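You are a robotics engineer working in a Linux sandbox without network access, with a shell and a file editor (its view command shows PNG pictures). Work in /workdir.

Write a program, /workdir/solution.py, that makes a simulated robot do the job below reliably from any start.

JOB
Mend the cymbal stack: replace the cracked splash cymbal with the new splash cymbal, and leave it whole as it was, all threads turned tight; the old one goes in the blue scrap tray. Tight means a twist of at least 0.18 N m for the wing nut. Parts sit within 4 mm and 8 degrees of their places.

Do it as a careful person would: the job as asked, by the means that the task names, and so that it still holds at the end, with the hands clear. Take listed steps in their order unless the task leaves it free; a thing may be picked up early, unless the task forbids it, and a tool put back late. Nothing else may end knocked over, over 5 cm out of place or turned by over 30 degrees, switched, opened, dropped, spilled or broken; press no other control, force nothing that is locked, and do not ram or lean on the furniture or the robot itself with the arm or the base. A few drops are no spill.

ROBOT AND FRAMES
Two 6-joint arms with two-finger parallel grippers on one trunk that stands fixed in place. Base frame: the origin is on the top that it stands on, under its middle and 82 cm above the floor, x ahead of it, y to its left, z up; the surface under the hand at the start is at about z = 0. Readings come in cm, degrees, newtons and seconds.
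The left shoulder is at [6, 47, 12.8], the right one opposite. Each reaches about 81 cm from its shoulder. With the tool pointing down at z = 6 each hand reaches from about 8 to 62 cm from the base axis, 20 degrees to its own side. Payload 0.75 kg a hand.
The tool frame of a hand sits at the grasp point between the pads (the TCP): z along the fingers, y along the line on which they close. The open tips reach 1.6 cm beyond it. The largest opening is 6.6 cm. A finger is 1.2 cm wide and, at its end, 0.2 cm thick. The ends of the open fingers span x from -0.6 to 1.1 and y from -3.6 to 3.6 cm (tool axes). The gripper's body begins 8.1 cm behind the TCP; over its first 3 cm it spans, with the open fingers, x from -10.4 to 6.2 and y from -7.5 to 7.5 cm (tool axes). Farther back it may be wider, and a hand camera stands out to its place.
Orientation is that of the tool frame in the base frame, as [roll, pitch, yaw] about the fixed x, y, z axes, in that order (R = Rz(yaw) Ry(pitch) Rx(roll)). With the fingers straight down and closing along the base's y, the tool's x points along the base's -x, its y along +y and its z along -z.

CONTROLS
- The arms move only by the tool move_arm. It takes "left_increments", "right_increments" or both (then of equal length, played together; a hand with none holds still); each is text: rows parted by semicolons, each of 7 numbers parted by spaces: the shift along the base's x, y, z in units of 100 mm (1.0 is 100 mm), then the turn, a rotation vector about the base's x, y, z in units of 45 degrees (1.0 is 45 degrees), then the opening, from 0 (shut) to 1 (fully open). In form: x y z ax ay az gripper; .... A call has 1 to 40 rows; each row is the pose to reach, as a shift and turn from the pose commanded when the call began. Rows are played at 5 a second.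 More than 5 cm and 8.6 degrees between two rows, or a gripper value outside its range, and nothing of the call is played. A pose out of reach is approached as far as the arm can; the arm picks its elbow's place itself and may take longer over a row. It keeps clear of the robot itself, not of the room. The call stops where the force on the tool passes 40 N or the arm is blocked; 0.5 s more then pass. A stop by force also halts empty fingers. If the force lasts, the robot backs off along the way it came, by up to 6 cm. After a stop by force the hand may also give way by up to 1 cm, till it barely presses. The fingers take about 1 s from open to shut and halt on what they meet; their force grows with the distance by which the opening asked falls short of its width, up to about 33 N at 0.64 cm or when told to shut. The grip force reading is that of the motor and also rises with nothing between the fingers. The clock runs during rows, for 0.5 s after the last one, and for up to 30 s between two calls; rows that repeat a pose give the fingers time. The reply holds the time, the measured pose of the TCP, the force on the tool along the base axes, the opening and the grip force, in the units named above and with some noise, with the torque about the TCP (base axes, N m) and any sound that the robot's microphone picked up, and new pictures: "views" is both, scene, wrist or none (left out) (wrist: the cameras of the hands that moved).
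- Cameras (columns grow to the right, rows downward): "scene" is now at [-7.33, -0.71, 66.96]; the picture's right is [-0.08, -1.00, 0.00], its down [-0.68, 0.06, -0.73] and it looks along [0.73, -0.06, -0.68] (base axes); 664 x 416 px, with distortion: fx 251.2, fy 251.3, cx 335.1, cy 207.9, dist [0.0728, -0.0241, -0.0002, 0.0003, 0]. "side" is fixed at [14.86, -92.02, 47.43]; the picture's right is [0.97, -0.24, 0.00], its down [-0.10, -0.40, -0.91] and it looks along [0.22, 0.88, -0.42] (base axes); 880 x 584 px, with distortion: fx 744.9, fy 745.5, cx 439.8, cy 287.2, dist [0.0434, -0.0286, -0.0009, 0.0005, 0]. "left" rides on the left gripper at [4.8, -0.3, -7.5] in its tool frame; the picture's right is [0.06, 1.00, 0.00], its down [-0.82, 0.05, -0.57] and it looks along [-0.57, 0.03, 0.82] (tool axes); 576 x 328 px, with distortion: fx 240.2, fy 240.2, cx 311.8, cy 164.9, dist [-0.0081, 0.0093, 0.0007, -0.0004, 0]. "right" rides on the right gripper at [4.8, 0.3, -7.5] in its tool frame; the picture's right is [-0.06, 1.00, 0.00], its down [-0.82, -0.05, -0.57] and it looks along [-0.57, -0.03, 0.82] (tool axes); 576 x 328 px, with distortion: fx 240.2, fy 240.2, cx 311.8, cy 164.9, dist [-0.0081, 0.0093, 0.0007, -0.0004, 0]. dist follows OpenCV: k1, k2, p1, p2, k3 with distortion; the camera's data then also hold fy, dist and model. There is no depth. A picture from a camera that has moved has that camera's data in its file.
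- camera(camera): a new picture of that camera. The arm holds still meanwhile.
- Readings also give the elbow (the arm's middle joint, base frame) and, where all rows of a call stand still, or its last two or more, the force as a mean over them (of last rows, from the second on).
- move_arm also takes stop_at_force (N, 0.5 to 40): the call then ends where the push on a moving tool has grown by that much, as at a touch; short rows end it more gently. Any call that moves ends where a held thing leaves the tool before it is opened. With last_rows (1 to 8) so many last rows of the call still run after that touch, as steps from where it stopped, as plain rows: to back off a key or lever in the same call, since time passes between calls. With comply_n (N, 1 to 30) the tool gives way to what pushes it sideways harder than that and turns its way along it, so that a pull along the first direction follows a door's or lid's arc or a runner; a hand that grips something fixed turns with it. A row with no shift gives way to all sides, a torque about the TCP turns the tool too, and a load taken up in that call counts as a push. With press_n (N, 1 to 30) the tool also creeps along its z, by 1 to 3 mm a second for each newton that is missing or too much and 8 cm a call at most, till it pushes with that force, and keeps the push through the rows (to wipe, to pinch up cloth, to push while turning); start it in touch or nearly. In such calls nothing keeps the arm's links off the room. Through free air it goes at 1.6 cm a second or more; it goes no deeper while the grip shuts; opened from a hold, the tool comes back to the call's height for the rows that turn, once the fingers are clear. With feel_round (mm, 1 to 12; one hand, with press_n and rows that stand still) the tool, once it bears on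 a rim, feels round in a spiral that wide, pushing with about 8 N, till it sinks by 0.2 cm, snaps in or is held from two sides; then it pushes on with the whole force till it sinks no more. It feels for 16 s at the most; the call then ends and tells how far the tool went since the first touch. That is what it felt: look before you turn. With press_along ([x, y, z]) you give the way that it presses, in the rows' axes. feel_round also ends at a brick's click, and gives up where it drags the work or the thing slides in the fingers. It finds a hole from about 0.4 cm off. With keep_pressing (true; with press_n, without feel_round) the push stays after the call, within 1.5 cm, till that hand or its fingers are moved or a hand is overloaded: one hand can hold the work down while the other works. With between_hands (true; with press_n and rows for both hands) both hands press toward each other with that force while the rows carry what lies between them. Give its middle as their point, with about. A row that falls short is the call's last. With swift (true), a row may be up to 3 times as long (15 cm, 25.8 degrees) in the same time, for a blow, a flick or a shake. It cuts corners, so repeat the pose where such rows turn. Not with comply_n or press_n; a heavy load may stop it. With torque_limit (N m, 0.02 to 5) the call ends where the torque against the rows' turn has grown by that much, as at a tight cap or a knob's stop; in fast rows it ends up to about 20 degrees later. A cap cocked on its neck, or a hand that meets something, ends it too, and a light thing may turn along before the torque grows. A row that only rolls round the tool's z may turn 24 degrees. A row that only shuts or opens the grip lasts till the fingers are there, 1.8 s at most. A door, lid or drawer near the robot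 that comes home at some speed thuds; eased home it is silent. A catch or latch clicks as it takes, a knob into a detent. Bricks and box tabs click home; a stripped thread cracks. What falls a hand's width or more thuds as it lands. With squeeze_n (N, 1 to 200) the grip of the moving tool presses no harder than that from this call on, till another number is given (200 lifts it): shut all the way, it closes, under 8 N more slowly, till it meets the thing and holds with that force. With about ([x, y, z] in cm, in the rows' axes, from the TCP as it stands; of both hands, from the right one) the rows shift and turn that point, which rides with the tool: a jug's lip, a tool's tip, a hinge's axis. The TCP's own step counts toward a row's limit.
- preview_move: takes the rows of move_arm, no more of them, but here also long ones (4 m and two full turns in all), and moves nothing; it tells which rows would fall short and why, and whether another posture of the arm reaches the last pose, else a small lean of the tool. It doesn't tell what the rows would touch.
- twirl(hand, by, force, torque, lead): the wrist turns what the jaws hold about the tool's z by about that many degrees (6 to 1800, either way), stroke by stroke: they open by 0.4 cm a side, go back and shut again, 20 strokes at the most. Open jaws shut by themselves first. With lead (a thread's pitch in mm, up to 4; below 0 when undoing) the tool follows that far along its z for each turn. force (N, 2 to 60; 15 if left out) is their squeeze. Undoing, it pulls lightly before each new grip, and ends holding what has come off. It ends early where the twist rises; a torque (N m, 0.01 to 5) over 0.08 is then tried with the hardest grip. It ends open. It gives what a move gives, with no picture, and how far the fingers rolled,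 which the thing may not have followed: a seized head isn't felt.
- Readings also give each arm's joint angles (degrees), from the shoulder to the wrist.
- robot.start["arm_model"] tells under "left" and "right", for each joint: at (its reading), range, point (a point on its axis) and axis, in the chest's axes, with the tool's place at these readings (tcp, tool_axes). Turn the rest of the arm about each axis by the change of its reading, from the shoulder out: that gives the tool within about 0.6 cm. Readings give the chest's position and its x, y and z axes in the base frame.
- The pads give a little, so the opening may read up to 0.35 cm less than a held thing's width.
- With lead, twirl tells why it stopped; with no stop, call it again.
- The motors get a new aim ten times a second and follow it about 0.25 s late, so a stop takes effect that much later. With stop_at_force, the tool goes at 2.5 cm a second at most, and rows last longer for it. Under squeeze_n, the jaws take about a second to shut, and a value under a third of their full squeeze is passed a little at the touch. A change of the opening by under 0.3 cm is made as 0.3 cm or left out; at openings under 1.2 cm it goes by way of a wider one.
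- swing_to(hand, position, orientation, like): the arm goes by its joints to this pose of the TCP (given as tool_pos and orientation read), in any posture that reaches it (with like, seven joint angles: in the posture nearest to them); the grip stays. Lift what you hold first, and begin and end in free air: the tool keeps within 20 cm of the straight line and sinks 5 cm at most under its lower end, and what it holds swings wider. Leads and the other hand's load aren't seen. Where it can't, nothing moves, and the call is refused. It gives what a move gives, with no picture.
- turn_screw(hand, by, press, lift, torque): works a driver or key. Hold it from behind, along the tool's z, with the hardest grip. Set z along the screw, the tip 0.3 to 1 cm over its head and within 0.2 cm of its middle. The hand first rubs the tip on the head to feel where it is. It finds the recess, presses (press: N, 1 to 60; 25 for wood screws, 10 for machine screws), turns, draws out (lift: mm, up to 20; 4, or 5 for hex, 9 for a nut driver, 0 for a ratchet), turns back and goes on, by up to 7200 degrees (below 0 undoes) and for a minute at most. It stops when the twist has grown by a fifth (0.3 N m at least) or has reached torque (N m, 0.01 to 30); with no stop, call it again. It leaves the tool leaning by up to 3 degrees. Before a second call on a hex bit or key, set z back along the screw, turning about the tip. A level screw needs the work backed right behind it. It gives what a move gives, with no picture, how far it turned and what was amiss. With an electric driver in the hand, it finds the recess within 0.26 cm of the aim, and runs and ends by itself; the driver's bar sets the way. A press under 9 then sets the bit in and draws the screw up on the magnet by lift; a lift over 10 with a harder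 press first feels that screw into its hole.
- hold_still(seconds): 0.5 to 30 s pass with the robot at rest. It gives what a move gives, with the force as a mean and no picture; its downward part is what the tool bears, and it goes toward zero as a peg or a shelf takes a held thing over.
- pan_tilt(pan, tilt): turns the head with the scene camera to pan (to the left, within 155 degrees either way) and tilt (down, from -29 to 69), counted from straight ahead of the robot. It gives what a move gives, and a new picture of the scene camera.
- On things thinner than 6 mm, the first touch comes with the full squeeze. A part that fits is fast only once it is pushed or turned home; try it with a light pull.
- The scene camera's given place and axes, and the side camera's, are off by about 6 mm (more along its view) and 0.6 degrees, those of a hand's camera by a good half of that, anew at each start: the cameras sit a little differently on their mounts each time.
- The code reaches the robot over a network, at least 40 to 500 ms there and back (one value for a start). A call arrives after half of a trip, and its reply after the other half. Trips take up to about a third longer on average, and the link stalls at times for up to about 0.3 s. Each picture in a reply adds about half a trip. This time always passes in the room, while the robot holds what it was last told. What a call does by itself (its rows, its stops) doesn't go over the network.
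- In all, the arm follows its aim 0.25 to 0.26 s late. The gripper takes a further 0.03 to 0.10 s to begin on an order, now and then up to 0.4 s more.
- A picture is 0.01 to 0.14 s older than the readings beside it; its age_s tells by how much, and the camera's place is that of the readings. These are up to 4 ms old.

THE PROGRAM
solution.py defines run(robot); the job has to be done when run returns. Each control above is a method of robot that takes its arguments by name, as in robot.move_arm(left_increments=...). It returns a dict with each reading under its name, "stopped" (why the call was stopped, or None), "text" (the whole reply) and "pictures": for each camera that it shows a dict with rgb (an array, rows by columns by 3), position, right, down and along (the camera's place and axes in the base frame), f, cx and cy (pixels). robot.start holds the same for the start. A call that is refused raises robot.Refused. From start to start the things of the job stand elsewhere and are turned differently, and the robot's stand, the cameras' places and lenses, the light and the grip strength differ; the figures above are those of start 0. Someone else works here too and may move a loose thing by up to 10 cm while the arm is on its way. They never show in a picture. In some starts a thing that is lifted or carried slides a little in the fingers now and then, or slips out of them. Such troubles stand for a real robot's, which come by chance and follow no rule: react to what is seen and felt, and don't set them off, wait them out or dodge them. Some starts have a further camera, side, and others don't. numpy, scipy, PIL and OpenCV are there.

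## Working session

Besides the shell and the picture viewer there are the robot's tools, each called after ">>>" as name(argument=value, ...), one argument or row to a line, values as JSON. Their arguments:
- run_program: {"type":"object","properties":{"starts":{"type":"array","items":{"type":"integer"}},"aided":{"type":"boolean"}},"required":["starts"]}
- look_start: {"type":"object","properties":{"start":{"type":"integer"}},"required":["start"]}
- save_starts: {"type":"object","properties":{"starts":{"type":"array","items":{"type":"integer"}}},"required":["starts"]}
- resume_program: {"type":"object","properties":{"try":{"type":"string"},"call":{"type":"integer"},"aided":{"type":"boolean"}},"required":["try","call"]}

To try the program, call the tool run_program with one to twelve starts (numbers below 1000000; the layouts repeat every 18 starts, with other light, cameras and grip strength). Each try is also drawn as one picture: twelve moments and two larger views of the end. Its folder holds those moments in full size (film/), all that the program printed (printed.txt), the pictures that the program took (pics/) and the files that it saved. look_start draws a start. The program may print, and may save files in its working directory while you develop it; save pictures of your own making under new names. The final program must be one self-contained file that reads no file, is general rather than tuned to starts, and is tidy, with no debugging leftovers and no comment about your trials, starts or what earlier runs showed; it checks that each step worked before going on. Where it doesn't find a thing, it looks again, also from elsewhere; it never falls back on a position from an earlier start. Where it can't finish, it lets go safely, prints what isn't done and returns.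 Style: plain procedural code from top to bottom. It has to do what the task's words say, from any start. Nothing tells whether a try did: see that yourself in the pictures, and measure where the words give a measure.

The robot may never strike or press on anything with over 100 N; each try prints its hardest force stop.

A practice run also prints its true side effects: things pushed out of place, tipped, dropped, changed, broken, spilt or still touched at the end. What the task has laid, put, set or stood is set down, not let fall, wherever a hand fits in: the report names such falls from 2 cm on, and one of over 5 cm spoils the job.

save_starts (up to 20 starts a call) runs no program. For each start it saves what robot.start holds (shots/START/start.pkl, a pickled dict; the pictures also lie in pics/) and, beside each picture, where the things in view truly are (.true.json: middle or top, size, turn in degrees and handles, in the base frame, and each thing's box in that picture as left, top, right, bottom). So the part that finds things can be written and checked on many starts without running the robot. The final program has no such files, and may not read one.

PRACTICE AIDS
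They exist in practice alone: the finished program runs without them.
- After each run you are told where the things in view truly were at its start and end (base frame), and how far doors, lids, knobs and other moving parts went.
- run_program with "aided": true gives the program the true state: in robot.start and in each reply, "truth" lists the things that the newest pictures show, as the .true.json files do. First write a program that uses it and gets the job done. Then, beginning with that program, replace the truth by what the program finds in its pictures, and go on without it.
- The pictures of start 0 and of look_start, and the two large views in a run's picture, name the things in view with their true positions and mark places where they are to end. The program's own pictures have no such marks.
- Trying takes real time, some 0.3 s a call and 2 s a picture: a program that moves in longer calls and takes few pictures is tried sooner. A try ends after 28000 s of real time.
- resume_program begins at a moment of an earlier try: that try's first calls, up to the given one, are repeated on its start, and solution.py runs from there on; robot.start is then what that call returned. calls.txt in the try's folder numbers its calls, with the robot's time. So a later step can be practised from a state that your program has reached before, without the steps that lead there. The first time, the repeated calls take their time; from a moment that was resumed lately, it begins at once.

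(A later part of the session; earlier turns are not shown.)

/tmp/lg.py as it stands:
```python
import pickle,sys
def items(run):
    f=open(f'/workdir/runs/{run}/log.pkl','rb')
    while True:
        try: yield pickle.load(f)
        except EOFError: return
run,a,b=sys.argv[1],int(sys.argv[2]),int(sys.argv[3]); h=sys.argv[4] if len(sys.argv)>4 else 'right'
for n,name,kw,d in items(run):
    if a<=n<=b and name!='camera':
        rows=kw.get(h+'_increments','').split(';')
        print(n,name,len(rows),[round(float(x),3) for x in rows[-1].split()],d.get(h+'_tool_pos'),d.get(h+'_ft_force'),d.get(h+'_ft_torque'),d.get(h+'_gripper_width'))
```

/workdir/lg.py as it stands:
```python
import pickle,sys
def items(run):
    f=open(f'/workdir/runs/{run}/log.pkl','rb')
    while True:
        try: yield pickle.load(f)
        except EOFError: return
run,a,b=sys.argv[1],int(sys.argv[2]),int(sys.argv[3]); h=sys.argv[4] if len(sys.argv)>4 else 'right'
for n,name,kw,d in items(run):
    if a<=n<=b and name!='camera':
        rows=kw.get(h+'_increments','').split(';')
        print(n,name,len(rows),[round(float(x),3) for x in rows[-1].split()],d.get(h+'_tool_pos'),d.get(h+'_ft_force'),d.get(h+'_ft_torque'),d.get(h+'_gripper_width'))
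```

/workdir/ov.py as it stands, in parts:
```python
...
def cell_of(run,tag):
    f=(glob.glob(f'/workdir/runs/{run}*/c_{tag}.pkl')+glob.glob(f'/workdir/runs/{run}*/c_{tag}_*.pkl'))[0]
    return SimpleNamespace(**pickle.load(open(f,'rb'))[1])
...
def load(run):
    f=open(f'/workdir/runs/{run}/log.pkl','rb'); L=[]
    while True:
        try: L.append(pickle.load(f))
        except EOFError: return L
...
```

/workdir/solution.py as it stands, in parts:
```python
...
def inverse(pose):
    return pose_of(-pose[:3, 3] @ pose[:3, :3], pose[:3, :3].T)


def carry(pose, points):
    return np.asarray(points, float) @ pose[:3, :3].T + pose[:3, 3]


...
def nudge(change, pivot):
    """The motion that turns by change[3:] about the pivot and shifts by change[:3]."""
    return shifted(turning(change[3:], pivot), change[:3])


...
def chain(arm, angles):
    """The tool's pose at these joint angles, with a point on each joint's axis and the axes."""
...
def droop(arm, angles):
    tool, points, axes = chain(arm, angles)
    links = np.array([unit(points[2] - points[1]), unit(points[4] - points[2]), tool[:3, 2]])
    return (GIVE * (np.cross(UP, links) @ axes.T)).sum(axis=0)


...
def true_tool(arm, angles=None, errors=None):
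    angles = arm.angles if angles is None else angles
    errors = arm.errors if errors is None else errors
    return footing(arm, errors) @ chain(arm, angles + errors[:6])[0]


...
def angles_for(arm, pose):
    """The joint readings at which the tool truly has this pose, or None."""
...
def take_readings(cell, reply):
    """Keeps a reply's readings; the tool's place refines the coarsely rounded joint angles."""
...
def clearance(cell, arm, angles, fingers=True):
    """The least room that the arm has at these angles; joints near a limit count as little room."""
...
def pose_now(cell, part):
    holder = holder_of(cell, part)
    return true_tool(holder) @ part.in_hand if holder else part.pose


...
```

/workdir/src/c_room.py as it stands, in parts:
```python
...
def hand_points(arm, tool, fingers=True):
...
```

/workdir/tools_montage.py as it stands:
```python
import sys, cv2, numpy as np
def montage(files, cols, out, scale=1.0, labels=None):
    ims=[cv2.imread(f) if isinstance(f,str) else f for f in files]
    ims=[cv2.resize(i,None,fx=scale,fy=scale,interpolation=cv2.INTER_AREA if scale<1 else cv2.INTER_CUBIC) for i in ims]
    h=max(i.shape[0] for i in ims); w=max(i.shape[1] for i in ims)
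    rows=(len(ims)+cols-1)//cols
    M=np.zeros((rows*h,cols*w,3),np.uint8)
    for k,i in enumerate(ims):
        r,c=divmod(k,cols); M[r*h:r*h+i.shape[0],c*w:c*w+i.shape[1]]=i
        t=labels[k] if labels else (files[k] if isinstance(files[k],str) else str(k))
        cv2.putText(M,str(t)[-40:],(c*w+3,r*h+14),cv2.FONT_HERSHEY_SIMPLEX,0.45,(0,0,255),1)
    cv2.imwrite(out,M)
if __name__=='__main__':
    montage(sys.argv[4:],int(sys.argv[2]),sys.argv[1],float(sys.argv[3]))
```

```bash
cd /workdir && ./tr 069_start143 '.' 200 | awk '$1>=315 && $1<=345' | head -50; python lg.py 069_start143 320 336 | cut -c1-260
```

```text
315 t849 fit bell [ 0.3  -0.12  9.01] [-0.04 -1.66  0.23] share=0.95 n=143 miss=0.24
315 t849 NOTE again bell true [ 0.1 -0.1 10. ] tilt 0 yaw -76.00 err [ 0.17 -0.02 -0.04]
315 t849 STEP ['new', 'felt', 'bell'] lost [] held [None, None]
315 t849 plan left {'room': 1.3, 'opening': 0.34848484848484845}
318 t857 fit nut [-9.9  -1.13  0.81] [  0.68   0.52 120.19] share=0.88 n=121 miss=0.33
318 t857 NOTE again nut true [-9.9 -1.1  2.2] tilt 0 yaw -150.00 err [ 0.02 -0.07 -0.02]
321 t864 shut nut 0.49 22.40
323 t868 fit nut [-10.7   -1.72   6.14] [  0.57   0.56 -59.03] share=0.54 n=65 miss=0.46
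323 t868 fit nut [-10.7   -1.72   6.14] [  0.59   0.5  -59.33] share=0.54 n=65 miss=0.46
323 t868 NOTE held nut true [-10.7  -1.7   7.6] tilt 1 yaw -149.00 err [ 0.01 -0.08 -0.09]
323 t868 held change [-0.11 -0.02  0.   -0.25  0.43 -0.63]
323 t868 STEP ['new', 'felt', 'bell'] lost [] held ['nut', None]
323 t868 plan left {'room': (2.661626116147147)}
326 t876 MISSED the left arm finds no clear way
326 t876 plan left {'room': (4.838004584784042)}
328 t880 fit nut [-12.78  -6.99   5.05] [ -0.86   0.1  -27.9 ] share=0.12 n=15 miss=0.62
328 t880 fit nut [-13.18  -8.13   4.07] [-24.57   5.7  -30.29] share=0.19 n=21 miss=0.63
328 t880 NOTE held nut true [-13.5  -8.4   5. ] tilt 72 yaw -119.00 err [0.62 0.72 0.31]
328 t880 held change [ -1.32   0.2    0.74  -1.02 -24.65   2.87]
331 t887 STOPPED move_arm stopped in row 6 (left hand): the force on the tool passed its limit at 40 N (the readings are from after the stop); the commanded pose is now the measuone
331 t887 settle failed [ 1.55  1.91 -8.97  1.51  0.39  0.62]
332 t890 TEXT move_arm stops so far: 1, the hardest at 40 N
333 t893 TEXT move_arm left hand out of reach, approached as far as the arm can: row 1 (row 1: the arm can't take that pose from this posture; short by 0.0 cm and 4.0 degrees) | stops so far: 1, the h
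334 t896 TEXT move_arm stops so far: 1, the hardest at 40 N
335 t896 fit nut [-14.83  -8.25   0.88] [ -2.73   6.84 -29.79] share=0.27 n=56 miss=0.66
335 t896 NOTE again nut true [-14.7 -10.5   2.2] tilt 0 yaw -120.00 err [0.08 2.21 0.04]
335 t896 MISSED the nut did not stay where it was set
335 t896 STEP ['new', 'felt', 'bell'] lost ['nut'] held [None, None]
336 t897 TEXT swing_to stops so far: 1, the hardest at 40 N
337 t902 TEXT move_arm stops so far: 1, the hardest at 40 N
338 t904 TEXT move_arm stops so far: 1, the hardest at 40 N
339 t910 TEXT move_arm stops so far: 1, the hardest at 40 N
340 t910 fit nut [ 0. -0. 11.] [-0.   -0.    0.23] share=0.00 n=0 miss=1.00
340 t910 NOTE again nut true [-14.7 -10.5   2.2] tilt 0 yaw -120.00 err [14.7  10.5  10.17]
340 t910 guesses [(0.21, [-33.8, -17.4, 1.7], 114), (0.21, [-34.1, -17.2, 1.7], 114), (0.21, [-33.8, -16.6, 2.7], 180), (0.2, [-34.1, -16.6, 2.7], 180)]
341 t928 TEXT move_arm stops so far: 1, the hardest at 40 N
342 t928 guesses [(0.36, [-38.0, -17.7, 1.7], 114), (0.23, [-37.4, -18.0, 1.7], 114), (0.21, [-32.6, -14.7, 2.7], 180), (0.21, [-32.3, -14.7, 2.7], 180)]
342 t928 fit nut [-32.87 -14.65   2.7 ] [-179.2    13.87   -1.12] share=0.15 n=27 miss=0.62
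342 t928 NOTE again nut true [-14.7 -10.5   2.2] tilt 0 yaw -120.00 err [-18.09  -4.28  -0.87]
343 t943 TEXT move_arm stops so far: 1, the hardest at 40 N
344 t943 guesses [(0.23, [-32.9, -20.4, 1.7], 114), (0.17, [-32.3, -18.9, 1.7], 114), (0.17, [-32.9, -20.1, 1.7], 114), (0.15, [-32.2, -15.6, 1.7], 114)]
344 t943 fit nut [-34.5  -20.95   1.78] [-136.09   31.34   89.72] share=0.18 n=26 miss=0.64
344 t943 NOTE again nut true [-14.7 -10.5   2.2] tilt 0 yaw -120.00 err [-20.85 -10.04  -0.96]
345 t956 TEXT move_arm stops so far: 1, the hardest at 40 N
320 move_arm 1 [] [23.5, -36.74, 30.55] [-0.3, -0.4, 0.7] [-0.01, -0.01, 0.05] 6.57
321 move_arm 1 [] [23.5, -36.74, 30.55] [0.1, -0.1, -0.5] [0.02, -0.01, -0.01] 6.57
322 move_arm 1 [] [23.5, -36.74, 30.55] [-0.4, -0.6, -0.2] [0.0, 0.04, 0.02] 6.57
324 move_arm 1 [] [23.5, -36.74, 30.55] [0.3, -0.9, -0.3] [0.0, -0.01, 0.02] 6.57
325 move_arm 1 [] [23.49, -36.74, 30.55] [0.2, -0.4, 0.0] [0.02, 0.01, 0.0] 6.57
326 move_arm 1 [] [23.49, -36.74, 30.55] [0.7, -0.7, -0.5] [0.03, 0.01, -0.01] 6.57
327 move_arm 1 [] [23.49, -36.74, 30.56] [-0.6, 0.6, 0.6] [-0.02, -0.01, 0.01] 6.57
329 move_arm 1 [] [23.49, -36.74, 30.56] [0.2, 0.0, -0.2] [0.01, 0.03, 0.0] 6.57
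330 move_arm 1 [] [23.49, -36.74, 30.56] [-0.5, 0.2, 0.3] [0.03, 0.01, 0.04] 6.57
331 move_arm 1 [] [23.49, -36.74, 30.56] [-1.0, 0.9, -0.3] [-0.01, -0.03, 0.0] 6.57
332 move_arm 1 [] [23.49, -36.74, 30.56] [-0.3, -0.3, -0.1] [0.03, 0.01, 0.02] 6.57
333 move_arm 1 [] [23.49, -36.75, 30.56] [0.0, 0.6, -0.4] [0.0, 0.03, 0.01] 6.57
334 move_arm 1 [] [23.49, -36.75, 30.56] [-0.6, -0.2, -0.3] [-0.02, -0.01, 0.02] 6.57
336 swing_to 1 [] [23.49, -36.75, 30.56] [0.2, -0.4, -0.5] [-0.03, 0.03, 0.03] 6.57
```

```bash
cd /workdir && python lg.py 069_start142 155 162 | cut -c1-300; ./tr 069_start142 '.' 250 | awk '$1>=153 && $1<=161'; cat lg.py
```

```text
155 move_arm 1 [] [23.84, -36.34, 30.25] [0.0, 0.1, -1.4] [0.07, -0.07, -0.01] 6.59
156 move_arm 1 [] [23.83, -36.34, 30.26] [1.3, 1.2, 1.8] [-0.06, 0.16, 0.0] 6.59
157 move_arm 1 [] [23.83, -36.34, 30.27] [2.3, 0.7, 1.4] [-0.02, 0.16, 0.04] 6.59
158 move_arm 1 [] [23.83, -36.34, 30.28] [1.6, 1.3, 0.3] [-0.05, 0.12, 0.05] 6.59
159 move_arm 1 [] [23.84, -36.35, 30.28] [0.9, 1.6, 1.1] [0.02, 0.05, 0.01] 6.59
160 move_arm 1 [] [23.84, -36.35, 30.29] [2.1, 0.6, 2.2] [-0.07, 0.19, 0.03] 6.59
161 swing_to 1 [] [23.84, -36.35, 30.28] [1.5, 0.8, 1.2] [-0.05, 0.19, 0.01] 6.59
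162 move_arm 1 [] [23.84, -36.36, 30.27] [1.0, 0.8, 1.7] [-0.06, 0.14, 0.01] 6.59
153 t416 fit bell [-0.   -0.02  9.14] [-0.08  0.05  0.13] share=0.80 n=71 miss=0.24
153 t416 NOTE again bell true [ 0.  0. 10.] tilt 0 yaw -90.00 err [-0.   -0.01  0.08]
158 t429 shut bell 0.16 22.90
159 t434 STEP ['cracked', 'felt'] lost [] held ['bell', None]
159 t434 plan left {'room': (4.184556104913398)}
160 t437 STOPPED move_arm stopped in row 6 (left hand): the held thing left the tool; the commanded pose is now the measuone
160 t437 LOST bell 0.00 [31.1  -1.44 16.69]
160 t437 MISSED the bell slipped out of the fingers
160 t437 STEP ['cracked', 'felt'] lost ['bell'] held [None, None]
import pickle,sys
def items(run):
    f=open(f'/workdir/runs/{run}/log.pkl','rb')
    while True:
        try: yield pickle.load(f)
        except EOFError: return
run,a,b=sys.argv[1],int(sys.argv[2]),int(sys.argv[3]); h=sys.argv[4] if len(sys.argv)>4 else 'right'
for n,name,kw,d in items(run):
    if a<=n<=b and name!='camera':
        rows=kw.get(h+'_increments','').split(';')
        print(n,name,len(rows),[round(float(x),3) for x in rows[-1].split()],d.get(h+'_tool_pos'),d.get(h+'_ft_force'),d.get(h+'_ft_torque'),d.get(h+'_gripper_width'))
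```

```bash
cd /workdir && python lg.py 069_start143 321 336 left | cut -c1-260; echo; python lg.py 069_start142 155 162 left | cut -c1-300; grep -c . runs/069_start143/calls.txt; sed -n '322,335p' runs/069_start143/calls.txt | cut -c1-200
```

```text
321 move_arm 4 [0.0, 0.0, 0.0, 0.0, 0.0, -0.0, 0.0] [21.58, 2.43, 3.62] [-0.3, -0.3, 3.5] [0.05, -0.06, 0.02] 0.49
322 move_arm 14 [-0.122, -0.096, 0.721, -0.037, -0.003, -0.004, 0.0] [20.86, 1.88, 8.94] [1.1, -1.8, -6.2] [-0.19, 0.0, -0.04] 0.49
324 move_arm 14 [1.172, 0.169, 0.849, 0.018, 0.007, 0.532, 0.0] [28.66, 1.18, 19.06] [-14.0, 10.9, -4.4] [-0.11, -0.09, 0.05] 0.49
325 move_arm 4 [0.009, 0.005, 0.003, 0.003, -0.006, 0.002, 0.0] [28.6, 1.14, 19.0] [-13.9, 9.5, -2.7] [-0.03, 0.28, 0.02] 0.49
326 move_arm 4 [-0.007, 0.016, 0.029, -0.005, -0.003, -0.002, 0.0] [28.58, 1.15, 18.99] [-6.6, -8.6, 4.3] [0.01, 0.28, -0.03] 0.49
327 move_arm 13 [-1.288, -0.773, -1.14, -0.016, 0.012, 0.182, 0.0] [19.45, -4.21, 7.96] [-2.2, 14.2, -2.4] [-0.12, 0.08, 0.05] 0.49
329 move_arm 5 [-0.014, 0.011, -0.393, 0.01, 0.01, -0.004, 0.0] [19.08, -4.69, 6.07] [0.1, -8.8, 19.7] [0.38, 0.01, 0.03] 0.49
330 move_arm 5 [0.02, 0.057, -0.137, 0.051, 0.012, 0.004, 0.0] [18.94, -4.72, 5.95] [-2.0, -1.1, 23.4] [0.14, -0.06, 0.0] 0.49
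331 move_arm 6 [0.029, 0.059, -0.126, 0.017, 0.006, 0.012, 0.0] [18.94, -4.74, 5.82] [-0.6, 0.1, 4.9] [0.01, 0.01, 0.0] 0.49
332 move_arm 14 [0.05, 0.074, -0.309, 0.064, 0.025, 0.024, 0.0] [18.99, -4.75, 5.78] [-1.9, -3.9, 26.2] [0.57, -0.19, 0.05] 0.49
333 move_arm 2 [0.0, 0.0, 0.0, 0.0, 0.0, 0.0, 0.408] [19.02, -4.84, 5.85] [0.9, -7.5, 1.7] [0.16, 0.09, 0.01] 2.71
334 move_arm 9 [-0.119, -0.156, 0.763, -0.061, -0.023, -0.016, 0.408] [18.35, -5.55, 9.81] [-2.0, 7.0, -3.2] [-0.21, 0.07, -0.03] 2.71
336 swing_to 1 [] [18.32, -5.42, 9.43] [-0.1, -2.3, 3.0] [0.19, -0.04, -0.01] 2.71

155 move_arm 4 [0.001, 0.0, -0.018, 0.012, -0.003, 0.002, 1.0] [37.2, 2.46, 11.06] [-5.5, 4.0, 2.2] [-0.13, 0.13, -0.15] 6.6
156 move_arm 8 [-0.129, -0.277, 0.062, -0.021, -0.005, 0.001, 1.0] [35.79, -0.27, 11.35] [-7.1, 4.9, 1.4] [0.04, 0.03, -0.26] 6.6
157 move_arm 8 [0.033, 0.119, 0.002, -0.185, 0.125, -0.007, 0.4] [36.08, 0.59, 11.68] [-0.3, -0.4, 2.0] [0.17, -0.14, 0.13] 2.61
158 move_arm 4 [0.0, 0.0, 0.0, 0.0, 0.0, 0.0, 0.0] [36.1, 0.66, 11.6] [0.3, -0.8, 1.2] [0.08, -0.04, -0.07] 0.16
159 move_arm 19 [-0.015, -0.017, 0.647, -0.017, -0.033, -0.005, 0.0] [36.24, 0.58, 16.01] [1.5, -1.2, -6.2] [0.05, -0.08, 0.23] 0.16
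160 move_arm 19 [-1.258, 1.587, 0.313, -0.642, -2.22, -0.762, 0.0] [32.91, 4.57, 19.11] [-2.9, 1.1, -0.5] [0.1, -0.14, 0.11] 0.0
161 swing_to 1 [] [32.92, 4.58, 18.79] [0.8, -0.7, 2.7] [-0.1, 0.08, -0.04] 0.0
162 move_arm 21 [-0.695, 2.4, 0.825, -0.044, -1.781, -1.618, 1.0] [26.15, 28.38, 26.97] [5.1, -3.6, 2.8] [-0.18, -0.14, 0.06] 6.6
687
322 868.0 s move_arm
323 868.2 s camera
324 873.1 s move_arm
325 874.7 s move_arm
326 876.2 s move_arm
327 880.1 s move_arm
328 880.3 s camera
329 883.1 s move_arm
330 884.9 s move_arm
331 886.8 s move_arm
332 890.3 s move_arm
333 892.9 s move_arm
334 895.5 s move_arm
335 895.7 s camera
```

```bash
cd /workdir && cat ov.py | head -70; cat devtrace.py; ls runs/069_start143/c_3[12]*; ls runs/069_start143/film
```

```text
import sys,pickle,glob,numpy as np,cv2
sys.path.insert(0,'/workdir')
from tools_montage import montage
import solution as S
from solution import *
from types import SimpleNamespace
np.set_printoptions(precision=2,suppress=True,linewidth=200)
def cell_of(run,tag):
    f=(glob.glob(f'/workdir/runs/{run}*/c_{tag}.pkl')+glob.glob(f'/workdir/runs/{run}*/c_{tag}_*.pkl'))[0]
    return SimpleNamespace(**pickle.load(open(f,'rb'))[1])
def views(run,tag): return [pickle.load(open(f,'rb')) for f in sorted(glob.glob(f'/workdir/runs/{run}/d_*_{tag}.pkl'))]
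def crop(view,centre,radius,pts=(),size=460,gamma=.8,colors=((255,0,255),(0,255,0),(255,255,0),(0,0,255))):
    c=project(view,np.asarray(centre,float)); r=radius*view.focal[0]/carry(inverse(view.pose),centre)[2]
    k=size/(2*r); M=np.array([[k,0,size/2-k*c[0]],[0,k,size/2-k*c[1]]])
    im=cv2.warpAffine((np.clip(view.shade,0,1)**gamma*255).astype(np.uint8)[:,:,::-1].copy(),M,(size,size),flags=cv2.INTER_CUBIC)
    for i,P in enumerate(pts):
        P=np.asarray(P); P=P[:,0] if P.ndim==3 else P
        if len(P)==0: continue
        for u,v in project(view,P)*k+M[:,2]:
            if abs(u)<5000 and abs(v)<5000: cv2.circle(im,(int(round(u)),int(round(v))),1,colors[i%len(colors)],-1)
    return im
def sheet(ims,cols,out='/workdir/v/m.png'):
    h=max(i.shape[0] for i in ims); w=max(i.shape[1] for i in ims)
    rows=-(-len(ims)//cols); M=np.zeros((rows*h,cols*w,3),np.uint8)
    for i,im in enumerate(ims): M[i//cols*h:i//cols*h+im.shape[0],i%cols*w:i%cols*w+im.shape[1]]=im
    cv2.imwrite(out,M)
def triangulate(vs,pixels):
    A=np.zeros((3,3));b=np.zeros(3)
    for v,p in zip(vs,pixels):
        d=ray_through(v,p); P=np.eye(3)-np.outer(d,d); A+=P; b+=P@v.pose[:3,3]
    return np.linalg.solve(A,b)
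def uncrop(view,centre,radius,px,size=460):
    c=project(view,np.asarray(centre,float)); r=radius*view.focal[0]/carry(inverse(view.pose),centre)[2]
    return c+(np.asarray(px,float)%size-size/2)*2*r/size
def load(run):
    f=open(f'/workdir/runs/{run}/log.pkl','rb'); L=[]
    while True:
        try: L.append(pickle.load(f))
        except EOFError: return L
def noted(f):
    v,name,pose,t,board=pickle.load(open(f,'rb')); v=SimpleNamespace(**v); v.shade=v.shade.astype(np.float32)/255; v.light=v.shade**2.2
    return v,name,pose,t,board
def show_notes(files,cols=4,size=340,whole=False):
    c=SimpleNamespace(); set_up_parts(c); ims=[]
    for f in files:
        v,name,pose,t,board=noted(f); part=next(p for p in c.parts if p.name==name)
        if pose is None or whole:
            im=(np.clip(v.shade,0,1)**.8*255).astype(np.uint8)[:,:,::-1].copy()
            if pose is not None:
                for u,w in project(v,outline_of(v,part,pose)[:,0]): cv2.circle(im,(int(u),int(w)),1,(255,0,255),-1)
            im=cv2.resize(im,(size,size*im.shape[0]//im.shape[1]),interpolation=cv2.INTER_AREA)
        else: im=crop(v,carry(pose,UP*part.height/2),part.radius*1.45,[outline_of(v,part,pose)],size)
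        cv2.putText(im,'/'.join(f.split('/')[-2:])[4:-4],(3,12),0,.42,(255,255,255),1); ims.append(im)
    sheet(ims,cols)

def ray_through(view, pixel):
    flat = cv2.undistortPoints(((np.asarray(pixel, float) - view.middle) / view.focal).reshape(1, 1, 2),
                               np.eye(3), view.lens)
    return view.pose[:3, :3] @ unit(np.r_[flat.ravel(), 1])


def point_at_height(view, pixel, height):
    ray = ray_through(view, pixel)
    return view.pose[:3, 3] + ray * (height - view.pose[2, 3]) / ray[2]


import pickle, copy, numpy as np, cv2
np.set_printoptions(precision=2,suppress=True,linewidth=200)
__all__=['trace','Logged','truth_of','snap','dump']
STATE={'n':0,'f':None,'t':0,'truth':{},'k':0}
def fmt(v):
    if isinstance(v,np.ndarray): return np.array2string(v.astype(float),precision=2,suppress_small=True,max_line_width=400).replace('\n','')
    if isinstance(v,(float,np.floating)): return f'{v:.2f}'
    return str(v)
def trace(*a,**k):
    if STATE['f'] is None: STATE['f']=open('trace.txt','w')
    print(STATE['n'],f"t{STATE['t']:.0f}",*[fmt(v) for v in a],*[f'{n}={fmt(v)}' for n,v in k.items()],file=STATE['f'],flush=True)
def truth_of(name): return STATE['truth'].get(name)
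def dump(tag,obj):
    pickle.dump(obj,open(f"d_{STATE['n']:04d}_{tag}.pkl",'wb'))
def snap(tag,view,pixels=None):
    im=(np.clip(view.shade,0,1)[:,:,::-1]*255).astype(np.uint8); im=cv2.resize(im,None,fx=2,fy=2,interpolation=cv2.INTER_CUBIC)
    if pixels is not None:
        for u,v in np.reshape(pixels,(-1,2)):
            if abs(u)<3000 and abs(v)<3000: cv2.circle(im,(int(round(2*u+.5)),int(round(2*v+.5))),1,(255,0,255),-1)
    STATE['k']+=1; cv2.imwrite(f"s_{STATE['n']:04d}_{STATE['k']}_{tag}.jpg",im)
class Logged:
    def __init__(s,robot):
        s._r=robot; s.start=robot.start; s.Refused=robot.Refused
        s._f=open('log.pkl','wb'); s._dump('start',{},robot.start)
    def _dump(s,name,kw,r):
        d={k:v for k,v in r.items() if k!='pictures'}
        d['pictures']={c:{a:b for a,b in p.items() if a!='rgb'} for c,p in r.get('pictures',{}).items()}
        STATE['t']=r.get('time_s',STATE['t'])
        if 'left_joint angles' in r: STATE['q']=(r['left_joint angles'],r['right_joint angles'])
        if r.get('pictures'):
            for t in r.get('truth') or []: STATE['truth'][t['name']]=t
        if r.get('stopped'): trace('STOPPED',name,r['stopped'])
        extra=[l for l in r['text'].splitlines() if not l.startswith(('left_','right_','chest','head','time_s','taken','left joints allow','right joints allow'))]
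        if extra and not r.get('stopped'): trace('TEXT',name,' | '.join(extra)[:400])
        pickle.dump((STATE['n'],name,kw,d),s._f); s._f.flush()
    def __getattr__(s,name):
        def call(**kw):
            STATE['n']+=1
            r=getattr(s._r,name)(**kw); s._dump(name,kw,r); return r
        return call
__all__+=['checkpoint','restore']
def checkpoint(cell,tag):
    d={k:v for k,v in vars(cell).items() if k not in('robot','reply')}
    if tag=='step':
        return pickle.dump((STATE['n'],d,STATE['q'],STATE.get('S')),open(f"c_{STATE['n']}_{STATE['t']:.1f}.pkl",'wb'))
    pickle.dump((STATE['n'],d),open(f"c_{tag}.pkl",'wb')); trace('CHECKPOINT',tag)
__all__+=['resumed']
def resumed(cell):
    import glob
    start=cell.robot.start
    if start['time_s']<1: return False
    found=[pickle.load(open(f,'rb')) for f in sorted(glob.glob("/workdir/runs/*/c_[0-9]*_*.pkl"))[::-1] if -.3<start['time_s']-float(f.split('_')[-1][:-4])<3]
    n,d,q,S=min(found,key=lambda c:round(sum(np.abs(c[1]['arms'][h].angles-np.array(a)[[0,1,3,4,5,6]]).sum() for h,a in zip(('left','right'),STATE['q']))))
    STATE['n']=n
    if S is not None: STATE['S']=S
    vars(cell).update(d); cell.reply=start
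    vars(cell).setdefault('stand',np.zeros(2)); vars(cell).setdefault('tight',False); vars(cell).setdefault('order',[cell.new,cell.felt,cell.bell,cell.nut])
    import sys
    G=sys._getframe(1).f_globals; fresh=type(cell)(); G['set_up_parts'](fresh)
    for old,new in zip(cell.parts,fresh.parts):
        vars(old).update(vars(new))
        if not hasattr(old,'last_pose'): old.last_pose=G['pose_of'](old.last_place)
    return True
def restore(robot,run,tag):
    from types import SimpleNamespace
    n,d=pickle.load(open(f"/workdir/runs/{run}/c_{tag}.pkl",'rb')); STATE['n']=n
    return SimpleNamespace(robot=Logged(robot),reply=robot.start,**d)
__all__+=['note']
NAMES={'wing nut':'wing nut','red felt':'thick felt','bell cymbal':'bell cymbal','cracked splash':'cracked splash cymbal','new splash':'new splash cymbal'}
def note(cell,tag,view,part,pose):
    t=STATE['truth'].get(NAMES[part.name]); st=STATE['truth'].get('cymbal stand')
    if 'S' not in STATE and st: STATE['S']=np.array([*st['centre'][:2],0])
    if t and 'S' in STATE:
        true=np.array(t['centre'])-STATE['S']
        est=None if pose is None else pose[:3,3]+pose[:3,2]*(part.height/2+.02)-cell.board[:3,3]
        trace('NOTE',tag,part.name,'true',true,'tilt',t.get('tilt'),'yaw',t.get('yaw'),'err',None if est is None else est-true)
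    v=dict(vars(view)); v['shade']=(v['shade']*255).round().astype(np.uint8); del v['light']
    STATE['k']+=1
    pickle.dump((v,part.name,pose,t,cell.board),open(f"n_{STATE['n']:04d}_{STATE['k']}_{tag}.pkl",'wb'))
runs/069_start143/c_315_849.1.pkl
runs/069_start143/c_323_868.0.pkl
00_0s.png
01_46s.png
02_139s.png
03_230s.png
04_471s.png
05_578s.png
06_744s.png
07_812s.png
08_1052s.png
09_1298s.png
10_1688s.png
11_1792s.png
```

```bash
cd /workdir && cat > /tmp/a.py <<'E'
import sys; sys.path.insert(0,'/workdir')
from ov import *
import solution as S
cell=cell_of('069_start143','323')
L=load('069_start143')
arm=cell.arms['left']; first=arm.angles.copy()
print('board',cell.board[:3,3],'stand',cell.stand)
print('start nut',carry(inverse(cell.board),pose_now(cell,cell.nut)[:3,3]),'clear',clearance(cell,arm,arm.angles),arm.angles)
for n,name,kw,d in L:
    if n in (324,):
        rows=np.array([[float(x) for x in r.split()] for r in kw['left_increments'].split(';')])
        print(rows[:,:3]*10)
        c0=chain(arm,arm.command)[0]
        for r in rows:
            p=nudge(np.r_[r[:3]*10,r[3:6]*45],c0[:3,3])@c0
            e=arm.errors.copy(); arm.errors=np.zeros(17); q=angles_for(arm,p); arm.errors=e
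            q=q+droop(arm,q)
            t=true_tool(arm,q); print(carry(inverse(cell.board),(t@cell.nut.in_hand)[:3,3]),round(clearance(cell,arm,q),2),q)
    if n in (324,325,326):
        take_readings(cell,d); print(n,carry(inverse(cell.board),pose_now(cell,cell.nut)[:3,3]),clearance(cell,arm,arm.angles),arm.angles)
        if n==324: pass
E
python /tmp/a.py 2>&1 | tail -40
```

```text
board [33.7   4.68  0.  ] stand [0. 0.]
start nut [-10.7   -1.72   6.14] clear 0.025249306089158097 [ 77.91  29.6   75.29 -15.18  80.48 -69.98]
[[ 1.75 -0.08  0.94]
 [ 2.85 -0.2   2.4 ]
 [ 3.93 -0.25  3.9 ]
 [ 5.   -0.24  5.43]
 [ 6.05 -0.17  7.  ]
 [ 7.07 -0.02  8.59]
 [ 8.07  0.19 10.22]
 [ 9.04  0.47 11.87]
 [ 9.73  0.45 10.32]
 [10.35  0.69  9.84]
 [10.87  0.97  9.37]
 [11.32  1.3   8.91]
 [11.72  1.69  8.49]
 [11.72  1.69  8.49]]
[-9.32 -2.11  8.27] 0.53 [ 77.28  28.24  73.71 -17.2   80.96 -68.13]
[-8.15 -2.27  9.75] 0.61 [ 76.78  27.46  72.54 -19.06  81.27 -66.45]
[-6.99 -2.37 11.26] 1.78 [ 76.28  26.68  71.38 -20.93  81.59 -64.77]
[-5.85 -2.4  12.82] 2.94 [ 75.77  25.9   70.21 -22.79  81.9  -63.09]
[-4.73 -2.37 14.41] 3.0 [ 75.27  25.13  69.04 -24.65  82.21 -61.42]
[-3.64 -2.27 16.03] 3.64 [ 74.77  24.35  67.88 -26.52  82.52 -59.74]
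[-2.57 -2.09 17.69] 4.66 [ 74.26  23.57  66.71 -28.38  82.83 -58.06]
[-1.54 -1.84 19.38] 6.01 [ 73.76  22.8   65.54 -30.25  83.14 -56.38]
[-1.08 -1.66 17.74] 4.58 [ 71.91  27.26  60.05 -26.87  88.1  -58.79]
[-0.67 -1.3  17.18] 4.11 [ 70.06  30.54  54.56 -23.82  93.07 -60.84]
[-0.36 -0.92 16.64] 3.72 [ 68.21  33.83  49.08 -20.76  98.04 -62.89]
[-0.12 -0.51 16.14] 3.44 [ 66.36  37.12  43.59 -17.71 103.   -64.94]
[ 0.07 -0.05 15.68] 3.3 [ 64.51  40.41  38.1  -14.65 107.97 -66.99]
[ 0.07 -0.05 15.68] 3.3 [ 64.51  40.41  38.1  -14.65 107.97 -66.99]
324 [-3.48 -2.03 16.18] 3.2704751511412438 [ 68.68  39.42  38.59 -13.51 107.67 -66.5 ]
325 [-3.55 -2.06 16.12] 3.2282884987046137 [ 68.69  39.99  37.69 -13.4  108.39 -66.7 ]
326 [-3.56 -2.06 16.11] 3.2182292181549426 [ 68.68  39.99  37.7  -13.31 108.41 -67.  ]
```

```bash
cd /workdir && cat >> /tmp/a.py <<'E'
t=true_tool(arm)
print('tool axes',t[:3,:3].T, carry(inverse(cell.board),t[:3,3]))
print('joints',carry(inverse(cell.board),chain(arm,arm.angles)[1]))
P=carry(inverse(cell.board),hand_points(arm,t)); print(P.min(0),P.max(0))
for n,name,kw,d in L:
    if n in (323,324,325,326,327,328,335): print(n,d['text'][-700:] if n==324 else '', [(t['name'],t['centre'],t.get('tilt'),t.get('yaw')) for t in d.get('truth') or []] if name=='camera' else '')
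E
python /tmp/a.py 2>&1 | tail -n +34 | cut -c1-900
```

```text
tool axes [[ 0.64  0.73  0.23]
 [ 0.75 -0.66 -0.01]
 [ 0.14  0.18 -0.97]] [-4.85 -3.61 18.86]
joints [[-27.54  42.43   8.  ]
 [-27.54  42.43  12.8 ]
 [-18.95  20.18  31.96]
 [-11.91   1.96  36.22]
 [ -8.39  -7.16  38.35]
 [ -6.68  -5.24  28.2 ]]
[-15.48 -15.46  16.04] [ 1.22  1.66 41.05]
Traceback (most recent call last):
  File "/tmp/a.py", line 27, in <module>
    if n in (323,324,325,326,327,328,335): print(n,d['text'][-700:] if n==324 else '', [(t['name'],t['centre'],t.get('tilt'),t.get('yaw')) for t in d.get('truth') or []] if name=='camera' else '')
                                                                                                   ~^^^^^^^^^^
KeyError: 'centre'
```

```bash
cd /workdir && cat sl.py; for r in 058 062 065 067 069; do python sl.py $r 2>&1 | cut -c1-260; done | head -70
```

```text
import glob,re,sys,numpy as np
pat=sys.argv[1:] or ['05[68]','063','065']
for p in pat:
  for r in sorted(glob.glob(f'runs/{p}_start*')):
    out=[]; name=None
    for l in open(r+'/trace.txt'):
        m=re.match(r'(\d+) t\d+ fit (\w+ \w+)',l)
        if m: name=m[2]
        m=re.match(r'(\d+) t\d+ held change \[(.*)\]',l)
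        if m:
            v=np.array(m[2].split(),float); cy='cymbal' in name or 'splash' in name
            if np.linalg.norm(v[:3])>(.9 if cy else .45) or np.linalg.norm(v[3:])>7: out.append(f'{m[1]} {name.split()[0]} {v[:3].round(1)} {v[3:].round().astype(int)}')
        if 'LOST' in l or 'MISSED' in l: out.append(l.strip()[:60])
    if out: print(r[5:],' | '.join(out[:6]))
058_start0 268 bell [ 0.3  1.3 -0.6] [-9  1  2] | 275 t666 MISSED the bell cymbal did not go over the rod
058_start20 268 bell [ 0.3  1.1 -0.4] [-7  0  5]
058_start22 265 bell [ 0.3  1.1 -0.4] [-6  0  5] | 285 wing [ 0.4  0.  -0.4] [0 5 0]
058_start23 285 wing [ 0.8 -0.1  1.6] [1 7 0]
058_start24 274 t642 MISSED the red felt did not stay where it was set
058_start25 218 new [1.2 0.  0.3] [ 0  4 -1]
058_start27 284 wing [ 0.3 -0.  -0.4] [2 3 3]
Traceback (most recent call last):
  File "/workdir/sl.py", line 6, in <module>
    for l in open(r+'/trace.txt'):
             ~~~~^^^^^^^^^^^^^^^^
FileNotFoundError: [Errno 2] No such file or directory: 'runs/062_start100/trace.txt'
065_start114 149 t336 LOST wing nut 0.00 [22.74 -2.48 27.16] | 149 t336 MISSED the wing nut slipped out of the fingers
065_start115 149 wing [-0.1 -0.   0.8] [0 1 0] | 227 new [-1.2 -0.   0. ] [ 0 -5  2] | 297 wing [ 0.4  0.1 -0.5] [-2  5 -1] | 304 t726 MISSED the wing nut did not go over the rod | 318 wing [ 0.3 -0.  -0.5] [-1  6 -2] | 322 wing [ 0.9 -0.   0.4] [1 2 2]
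065_start118 209 bell [0.6 0.  0.8] [0 2 1] | 304 wing [0.4 0.  1.7] [ 0 -1 -1] | 311 wing [-0.4 -0.1  0.4] [ 2 -6 -3]
065_start119 172 red [0.3 0.  0.3] [0 5 1] | 246 red [0.3 0.  0.5] [0 2 0] | 286 wing [0.6 0.  0.8] [0 6 0]
065_start120 158 wing [-0.  -0.   1.1] [ 0 -3  0] | 222 bell [-0.6  0.1  0.8] [-1 -2  1]
065_start122 148 wing [0.1 0.  0.5] [-1 -4 -2] | 268 bell [-1.1  0.2  0.7] [-1 -4  2] | 282 t683 MISSED the wing nut is not where it was | 295 wing [-0.5 -0.1  1. ] [ 2 -6  1] | 299 wing [ 0.8  0.1 -0.1] [-2  9 -3]
067_start124 143 wing [-0.1  0.1  0. ] [0 0 7]
067_start126 145 wing [-0. -0. -0.] [0 0 8] | 243 t636 MISSED the red felt is not where it was | 254 t664 MISSED the left arm has no room for the next move | 272 t712 LOST red felt 0.00 [28.2  -8.76 10.81] | 272 t712 MISSED the red felt slipped out of the fing
067_start127 216 bell [-0.4  0.   0.8] [-1 -1  0] | 298 t758 MISSED the wing nut is not where it was
067_start129 300 t670 MISSED the wing nut has moved
067_start130 281 wing [ 0.2  0.  -0.4] [-1  3 -1]
067_start133 267 bell [-0.8  0.4  0.1] [-1 -2 -1]
069_start136 297 t795 MISSED dropped on purpose | 301 t815 MISSED the right arm has no room for the next move | 301 t815 MISSED the right arm has no room for the next move | 301 t815 MISSED the right arm has no room for the next move | 301 t815 MISSED the righ
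069_start137 149 t345 MISSED dropped on purpose | 226 new [0.2 0.1 1.2] [-1  0 -1]
069_start138 157 t369 MISSED dropped on purpose | 234 new [-1.   0.   0.2] [ 0 -4  2] | 298 wing [-0.   0.   0.6] [ 0 -3  0] | 300 wing [0.2 0.1 0.3] [ 9 -9  0] | 315 t821 LOST wing nut 0.00 [32.9  50.2   3.34] | 315 t821 MISSED the wing nut slipped out of the
069_start139 249 t588 MISSED dropped on purpose
069_start140 151 t360 MISSED dropped on purpose
069_start141 172 t449 MISSED dropped on purpose
069_start142 160 t437 LOST bell cymbal 0.00 [31.1  -1.44 16.69] | 160 t437 MISSED the bell cymbal slipped out of the fingers
069_start143 154 t385 MISSED dropped on purpose | 244 t660 MISSED the red felt is not where it was | 326 t876 MISSED the left arm finds no clear way | 328 wing [-1.3  0.2  0.7] [ -1 -25   3] | 335 t896 MISSED the wing nut did not stay where it was set | 373 t1
069_start144 272 t640 MISSED the wing nut is not where it was | 276 t665 MISSED the right arm has no room for the next move | 276 t665 MISSED the right arm has no room for the next move | 276 t665 MISSED the right arm has no room for the next move | 276 t665 M
069_start145 156 t374 MISSED dropped on purpose
```

```bash
cd /workdir && ls runs/069_start144/pics | head -70 | tr '\n' ' '; ./tr 069_start144 'STEP|MISSED' 120 | head -16; python - <<'E'
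import json,glob
d=json.load(open(glob.glob('/workdir/shots/2/**/*scene*.true.json',recursive=True)[0]))
for t in (d if isinstance(d,list) else d.get('things',d)): print({k:v for k,v in t.items() if k!='box'})
E
```

```text
000_left.json 000_left.png 000_right.json 000_right.png 000_scene.json 000_scene.png 000_side.json 000_side.png 006_scene.json 006_scene.png 007_scene.json 007_scene.png 010_left.json 010_left.png 013_left.json 013_left.png 017_left.json 017_left.png 023_left.json 023_left.png 027_left.json 027_left.png 030_left.json 030_left.png 034_left.json 034_left.png 041_left.json 041_left.png 044_left.json 044_left.png 048_left.json 048_left.png 052_right.json 052_right.png 055_right.json 055_right.png 059_right.json 059_right.png 063_right.json 063_right.png 065_right.json 065_right.png 067_right.json 067_right.png 071_right.json 071_right.png 073_right.json 073_right.png 076_right.json 076_right.png 079_right.json 079_right.png 083_right.json 083_right.png 176_right.json 176_right.png 179_right.json 179_right.png 184_right.json 184_right.png 189_left.json 189_left.png 201_right.json 201_right.png 207_right.json 207_right.png 209_right.json 209_right.png 214_right.json 214_right.png 61 t152 STEP ['cracked', 'felt', 'bell', 'nut'] lost [] held [None, None]
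143 t332 STEP ['cracked', 'felt', 'bell'] lost [] held [None, 'nut']
150 t345 STEP ['cracked', 'felt', 'bell'] lost [] held [None, None]
159 t371 STEP ['cracked', 'felt'] lost [] held ['bell', None]
170 t402 STEP ['cracked'] lost [] held ['bell', 'felt']
177 t414 STEP ['cracked'] lost [] held ['bell', None]
184 t436 STEP [] lost [] held ['bell', 'cracked']
199 t466 STEP [] lost [] held ['bell', None]
217 t520 STEP [] lost [] held ['new', 'bell']
231 t545 STEP ['new'] lost [] held [None, 'bell']
241 t568 STEP ['new'] lost [] held ['felt', 'bell']
252 t590 STEP ['new', 'felt'] lost [] held [None, 'bell']
268 t626 STEP ['new', 'felt', 'bell'] lost [] held [None, None]
272 t640 MISSED the nut is not where it was
272 t640 STEP ['new', 'felt', 'bell'] lost ['nut'] held [None, None]
276 t665 STEP ['new', 'felt', 'bell'] lost [] held [None, None]
{'name': 'new splash cymbal', 'centre': [29.3, 26.0, 5.4], 'size': [20.0, 20.0, 2.3], 'yaw': -90.0, 'tilt': 0, 'foot_top_z': [4.2, 6.5]}
{'name': 'bell cymbal', 'centre': [28.3, 0.0, 10.0], 'size': [14.0, 14.0, 1.9], 'yaw': -90.0, 'tilt': 0, 'foot_top_z': [9.1, 11.0]}
{'name': 'wing nut', 'centre': [28.3, 0.0, 12.4], 'size': [5.2, 3.2, 2.8], 'yaw': -90.0, 'tilt': 0, 'foot_top_z': [11.0, 13.8]}
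{'name': 'cracked splash cymbal', 'centre': [28.3, 0.0, 7.2], 'size': [20.0, 20.0, 2.3], 'yaw': -90.0, 'tilt': 0, 'foot_top_z': [6.1, 8.4]}
{'name': 'scrap', 'top': [25.8, -25.0, 1.2], 'size': [22.9, 22.9], 'yaw': -90.0}
{'name': 'cymbal stand', 'centre': [28.3, 0.0, 6.9], 'size': [13.2, 13.2, 12.2], 'yaw': -90.0, 'tilt': 0, 'foot_top_z': [0.8, 13.0]}
{'name': 'cymbal leaflet', 'centre': [52.1, -0.6, 13.3], 'size': [42.0, 19.3, 26.5], 'yaw': -90.0, 'tilt': 0, 'foot_top_z': [0.0, 26.5]}
{'name': 'cymbal board', 'centre': [25.8, -0.5, 3.8], 'size': [74.0, 28.0, 7.5], 'yaw': -90.0, 'tilt': 0, 'foot_top_z': [0.0, 7.5]}
{'name': 'blue scrap tray', 'centre': [25.8, -25.0, 2.2], 'size': [23.5, 23.5, 2.8], 'yaw': -90.0, 'tilt': 0, 'foot_top_z': [0.8, 3.6]}
```

```bash
cd /workdir && ls runs/069_start144/film; ls runs/069_start144/pics | grep png | tail -22 | tr '\n' ' '; python - <<'E'
import cv2,glob,numpy as np
fs=sorted(glob.glob('/workdir/runs/069_start144/pics/*.png'))
sel=fs[-4:]+[f for f in fs if 'scene' in f][3:5]
ims=[cv2.resize(cv2.imread(f),(664,390)) for f in sel]
for im,f in zip(ims,sel): cv2.putText(im,f[-14:],(3,14),0,.5,(255,255,255),1)
cv2.imwrite('/workdir/v/m.png',np.vstack([np.hstack(ims[i:i+2]) for i in (0,2,4)]))
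E
```

```text
00_0s.png
01_25s.png
02_65s.png
03_112s.png
04_171s.png
05_242s.png
06_303s.png
07_425s.png
08_466s.png
09_534s.png
10_612s.png
11_688s.png
216_right.png 223_scene.png 224_scene.png 226_scene.png 227_scene.png 238_scene.png 243_scene.png 251_left.png 260_scene.png 266_scene.png 271_left.png 275_left.png 282_left.png 285_left.png 289_left.png 293_left.png 301_scene.png 305_scene.png 310_right.png 314_right.png 316_right.png 319_right.png 
```

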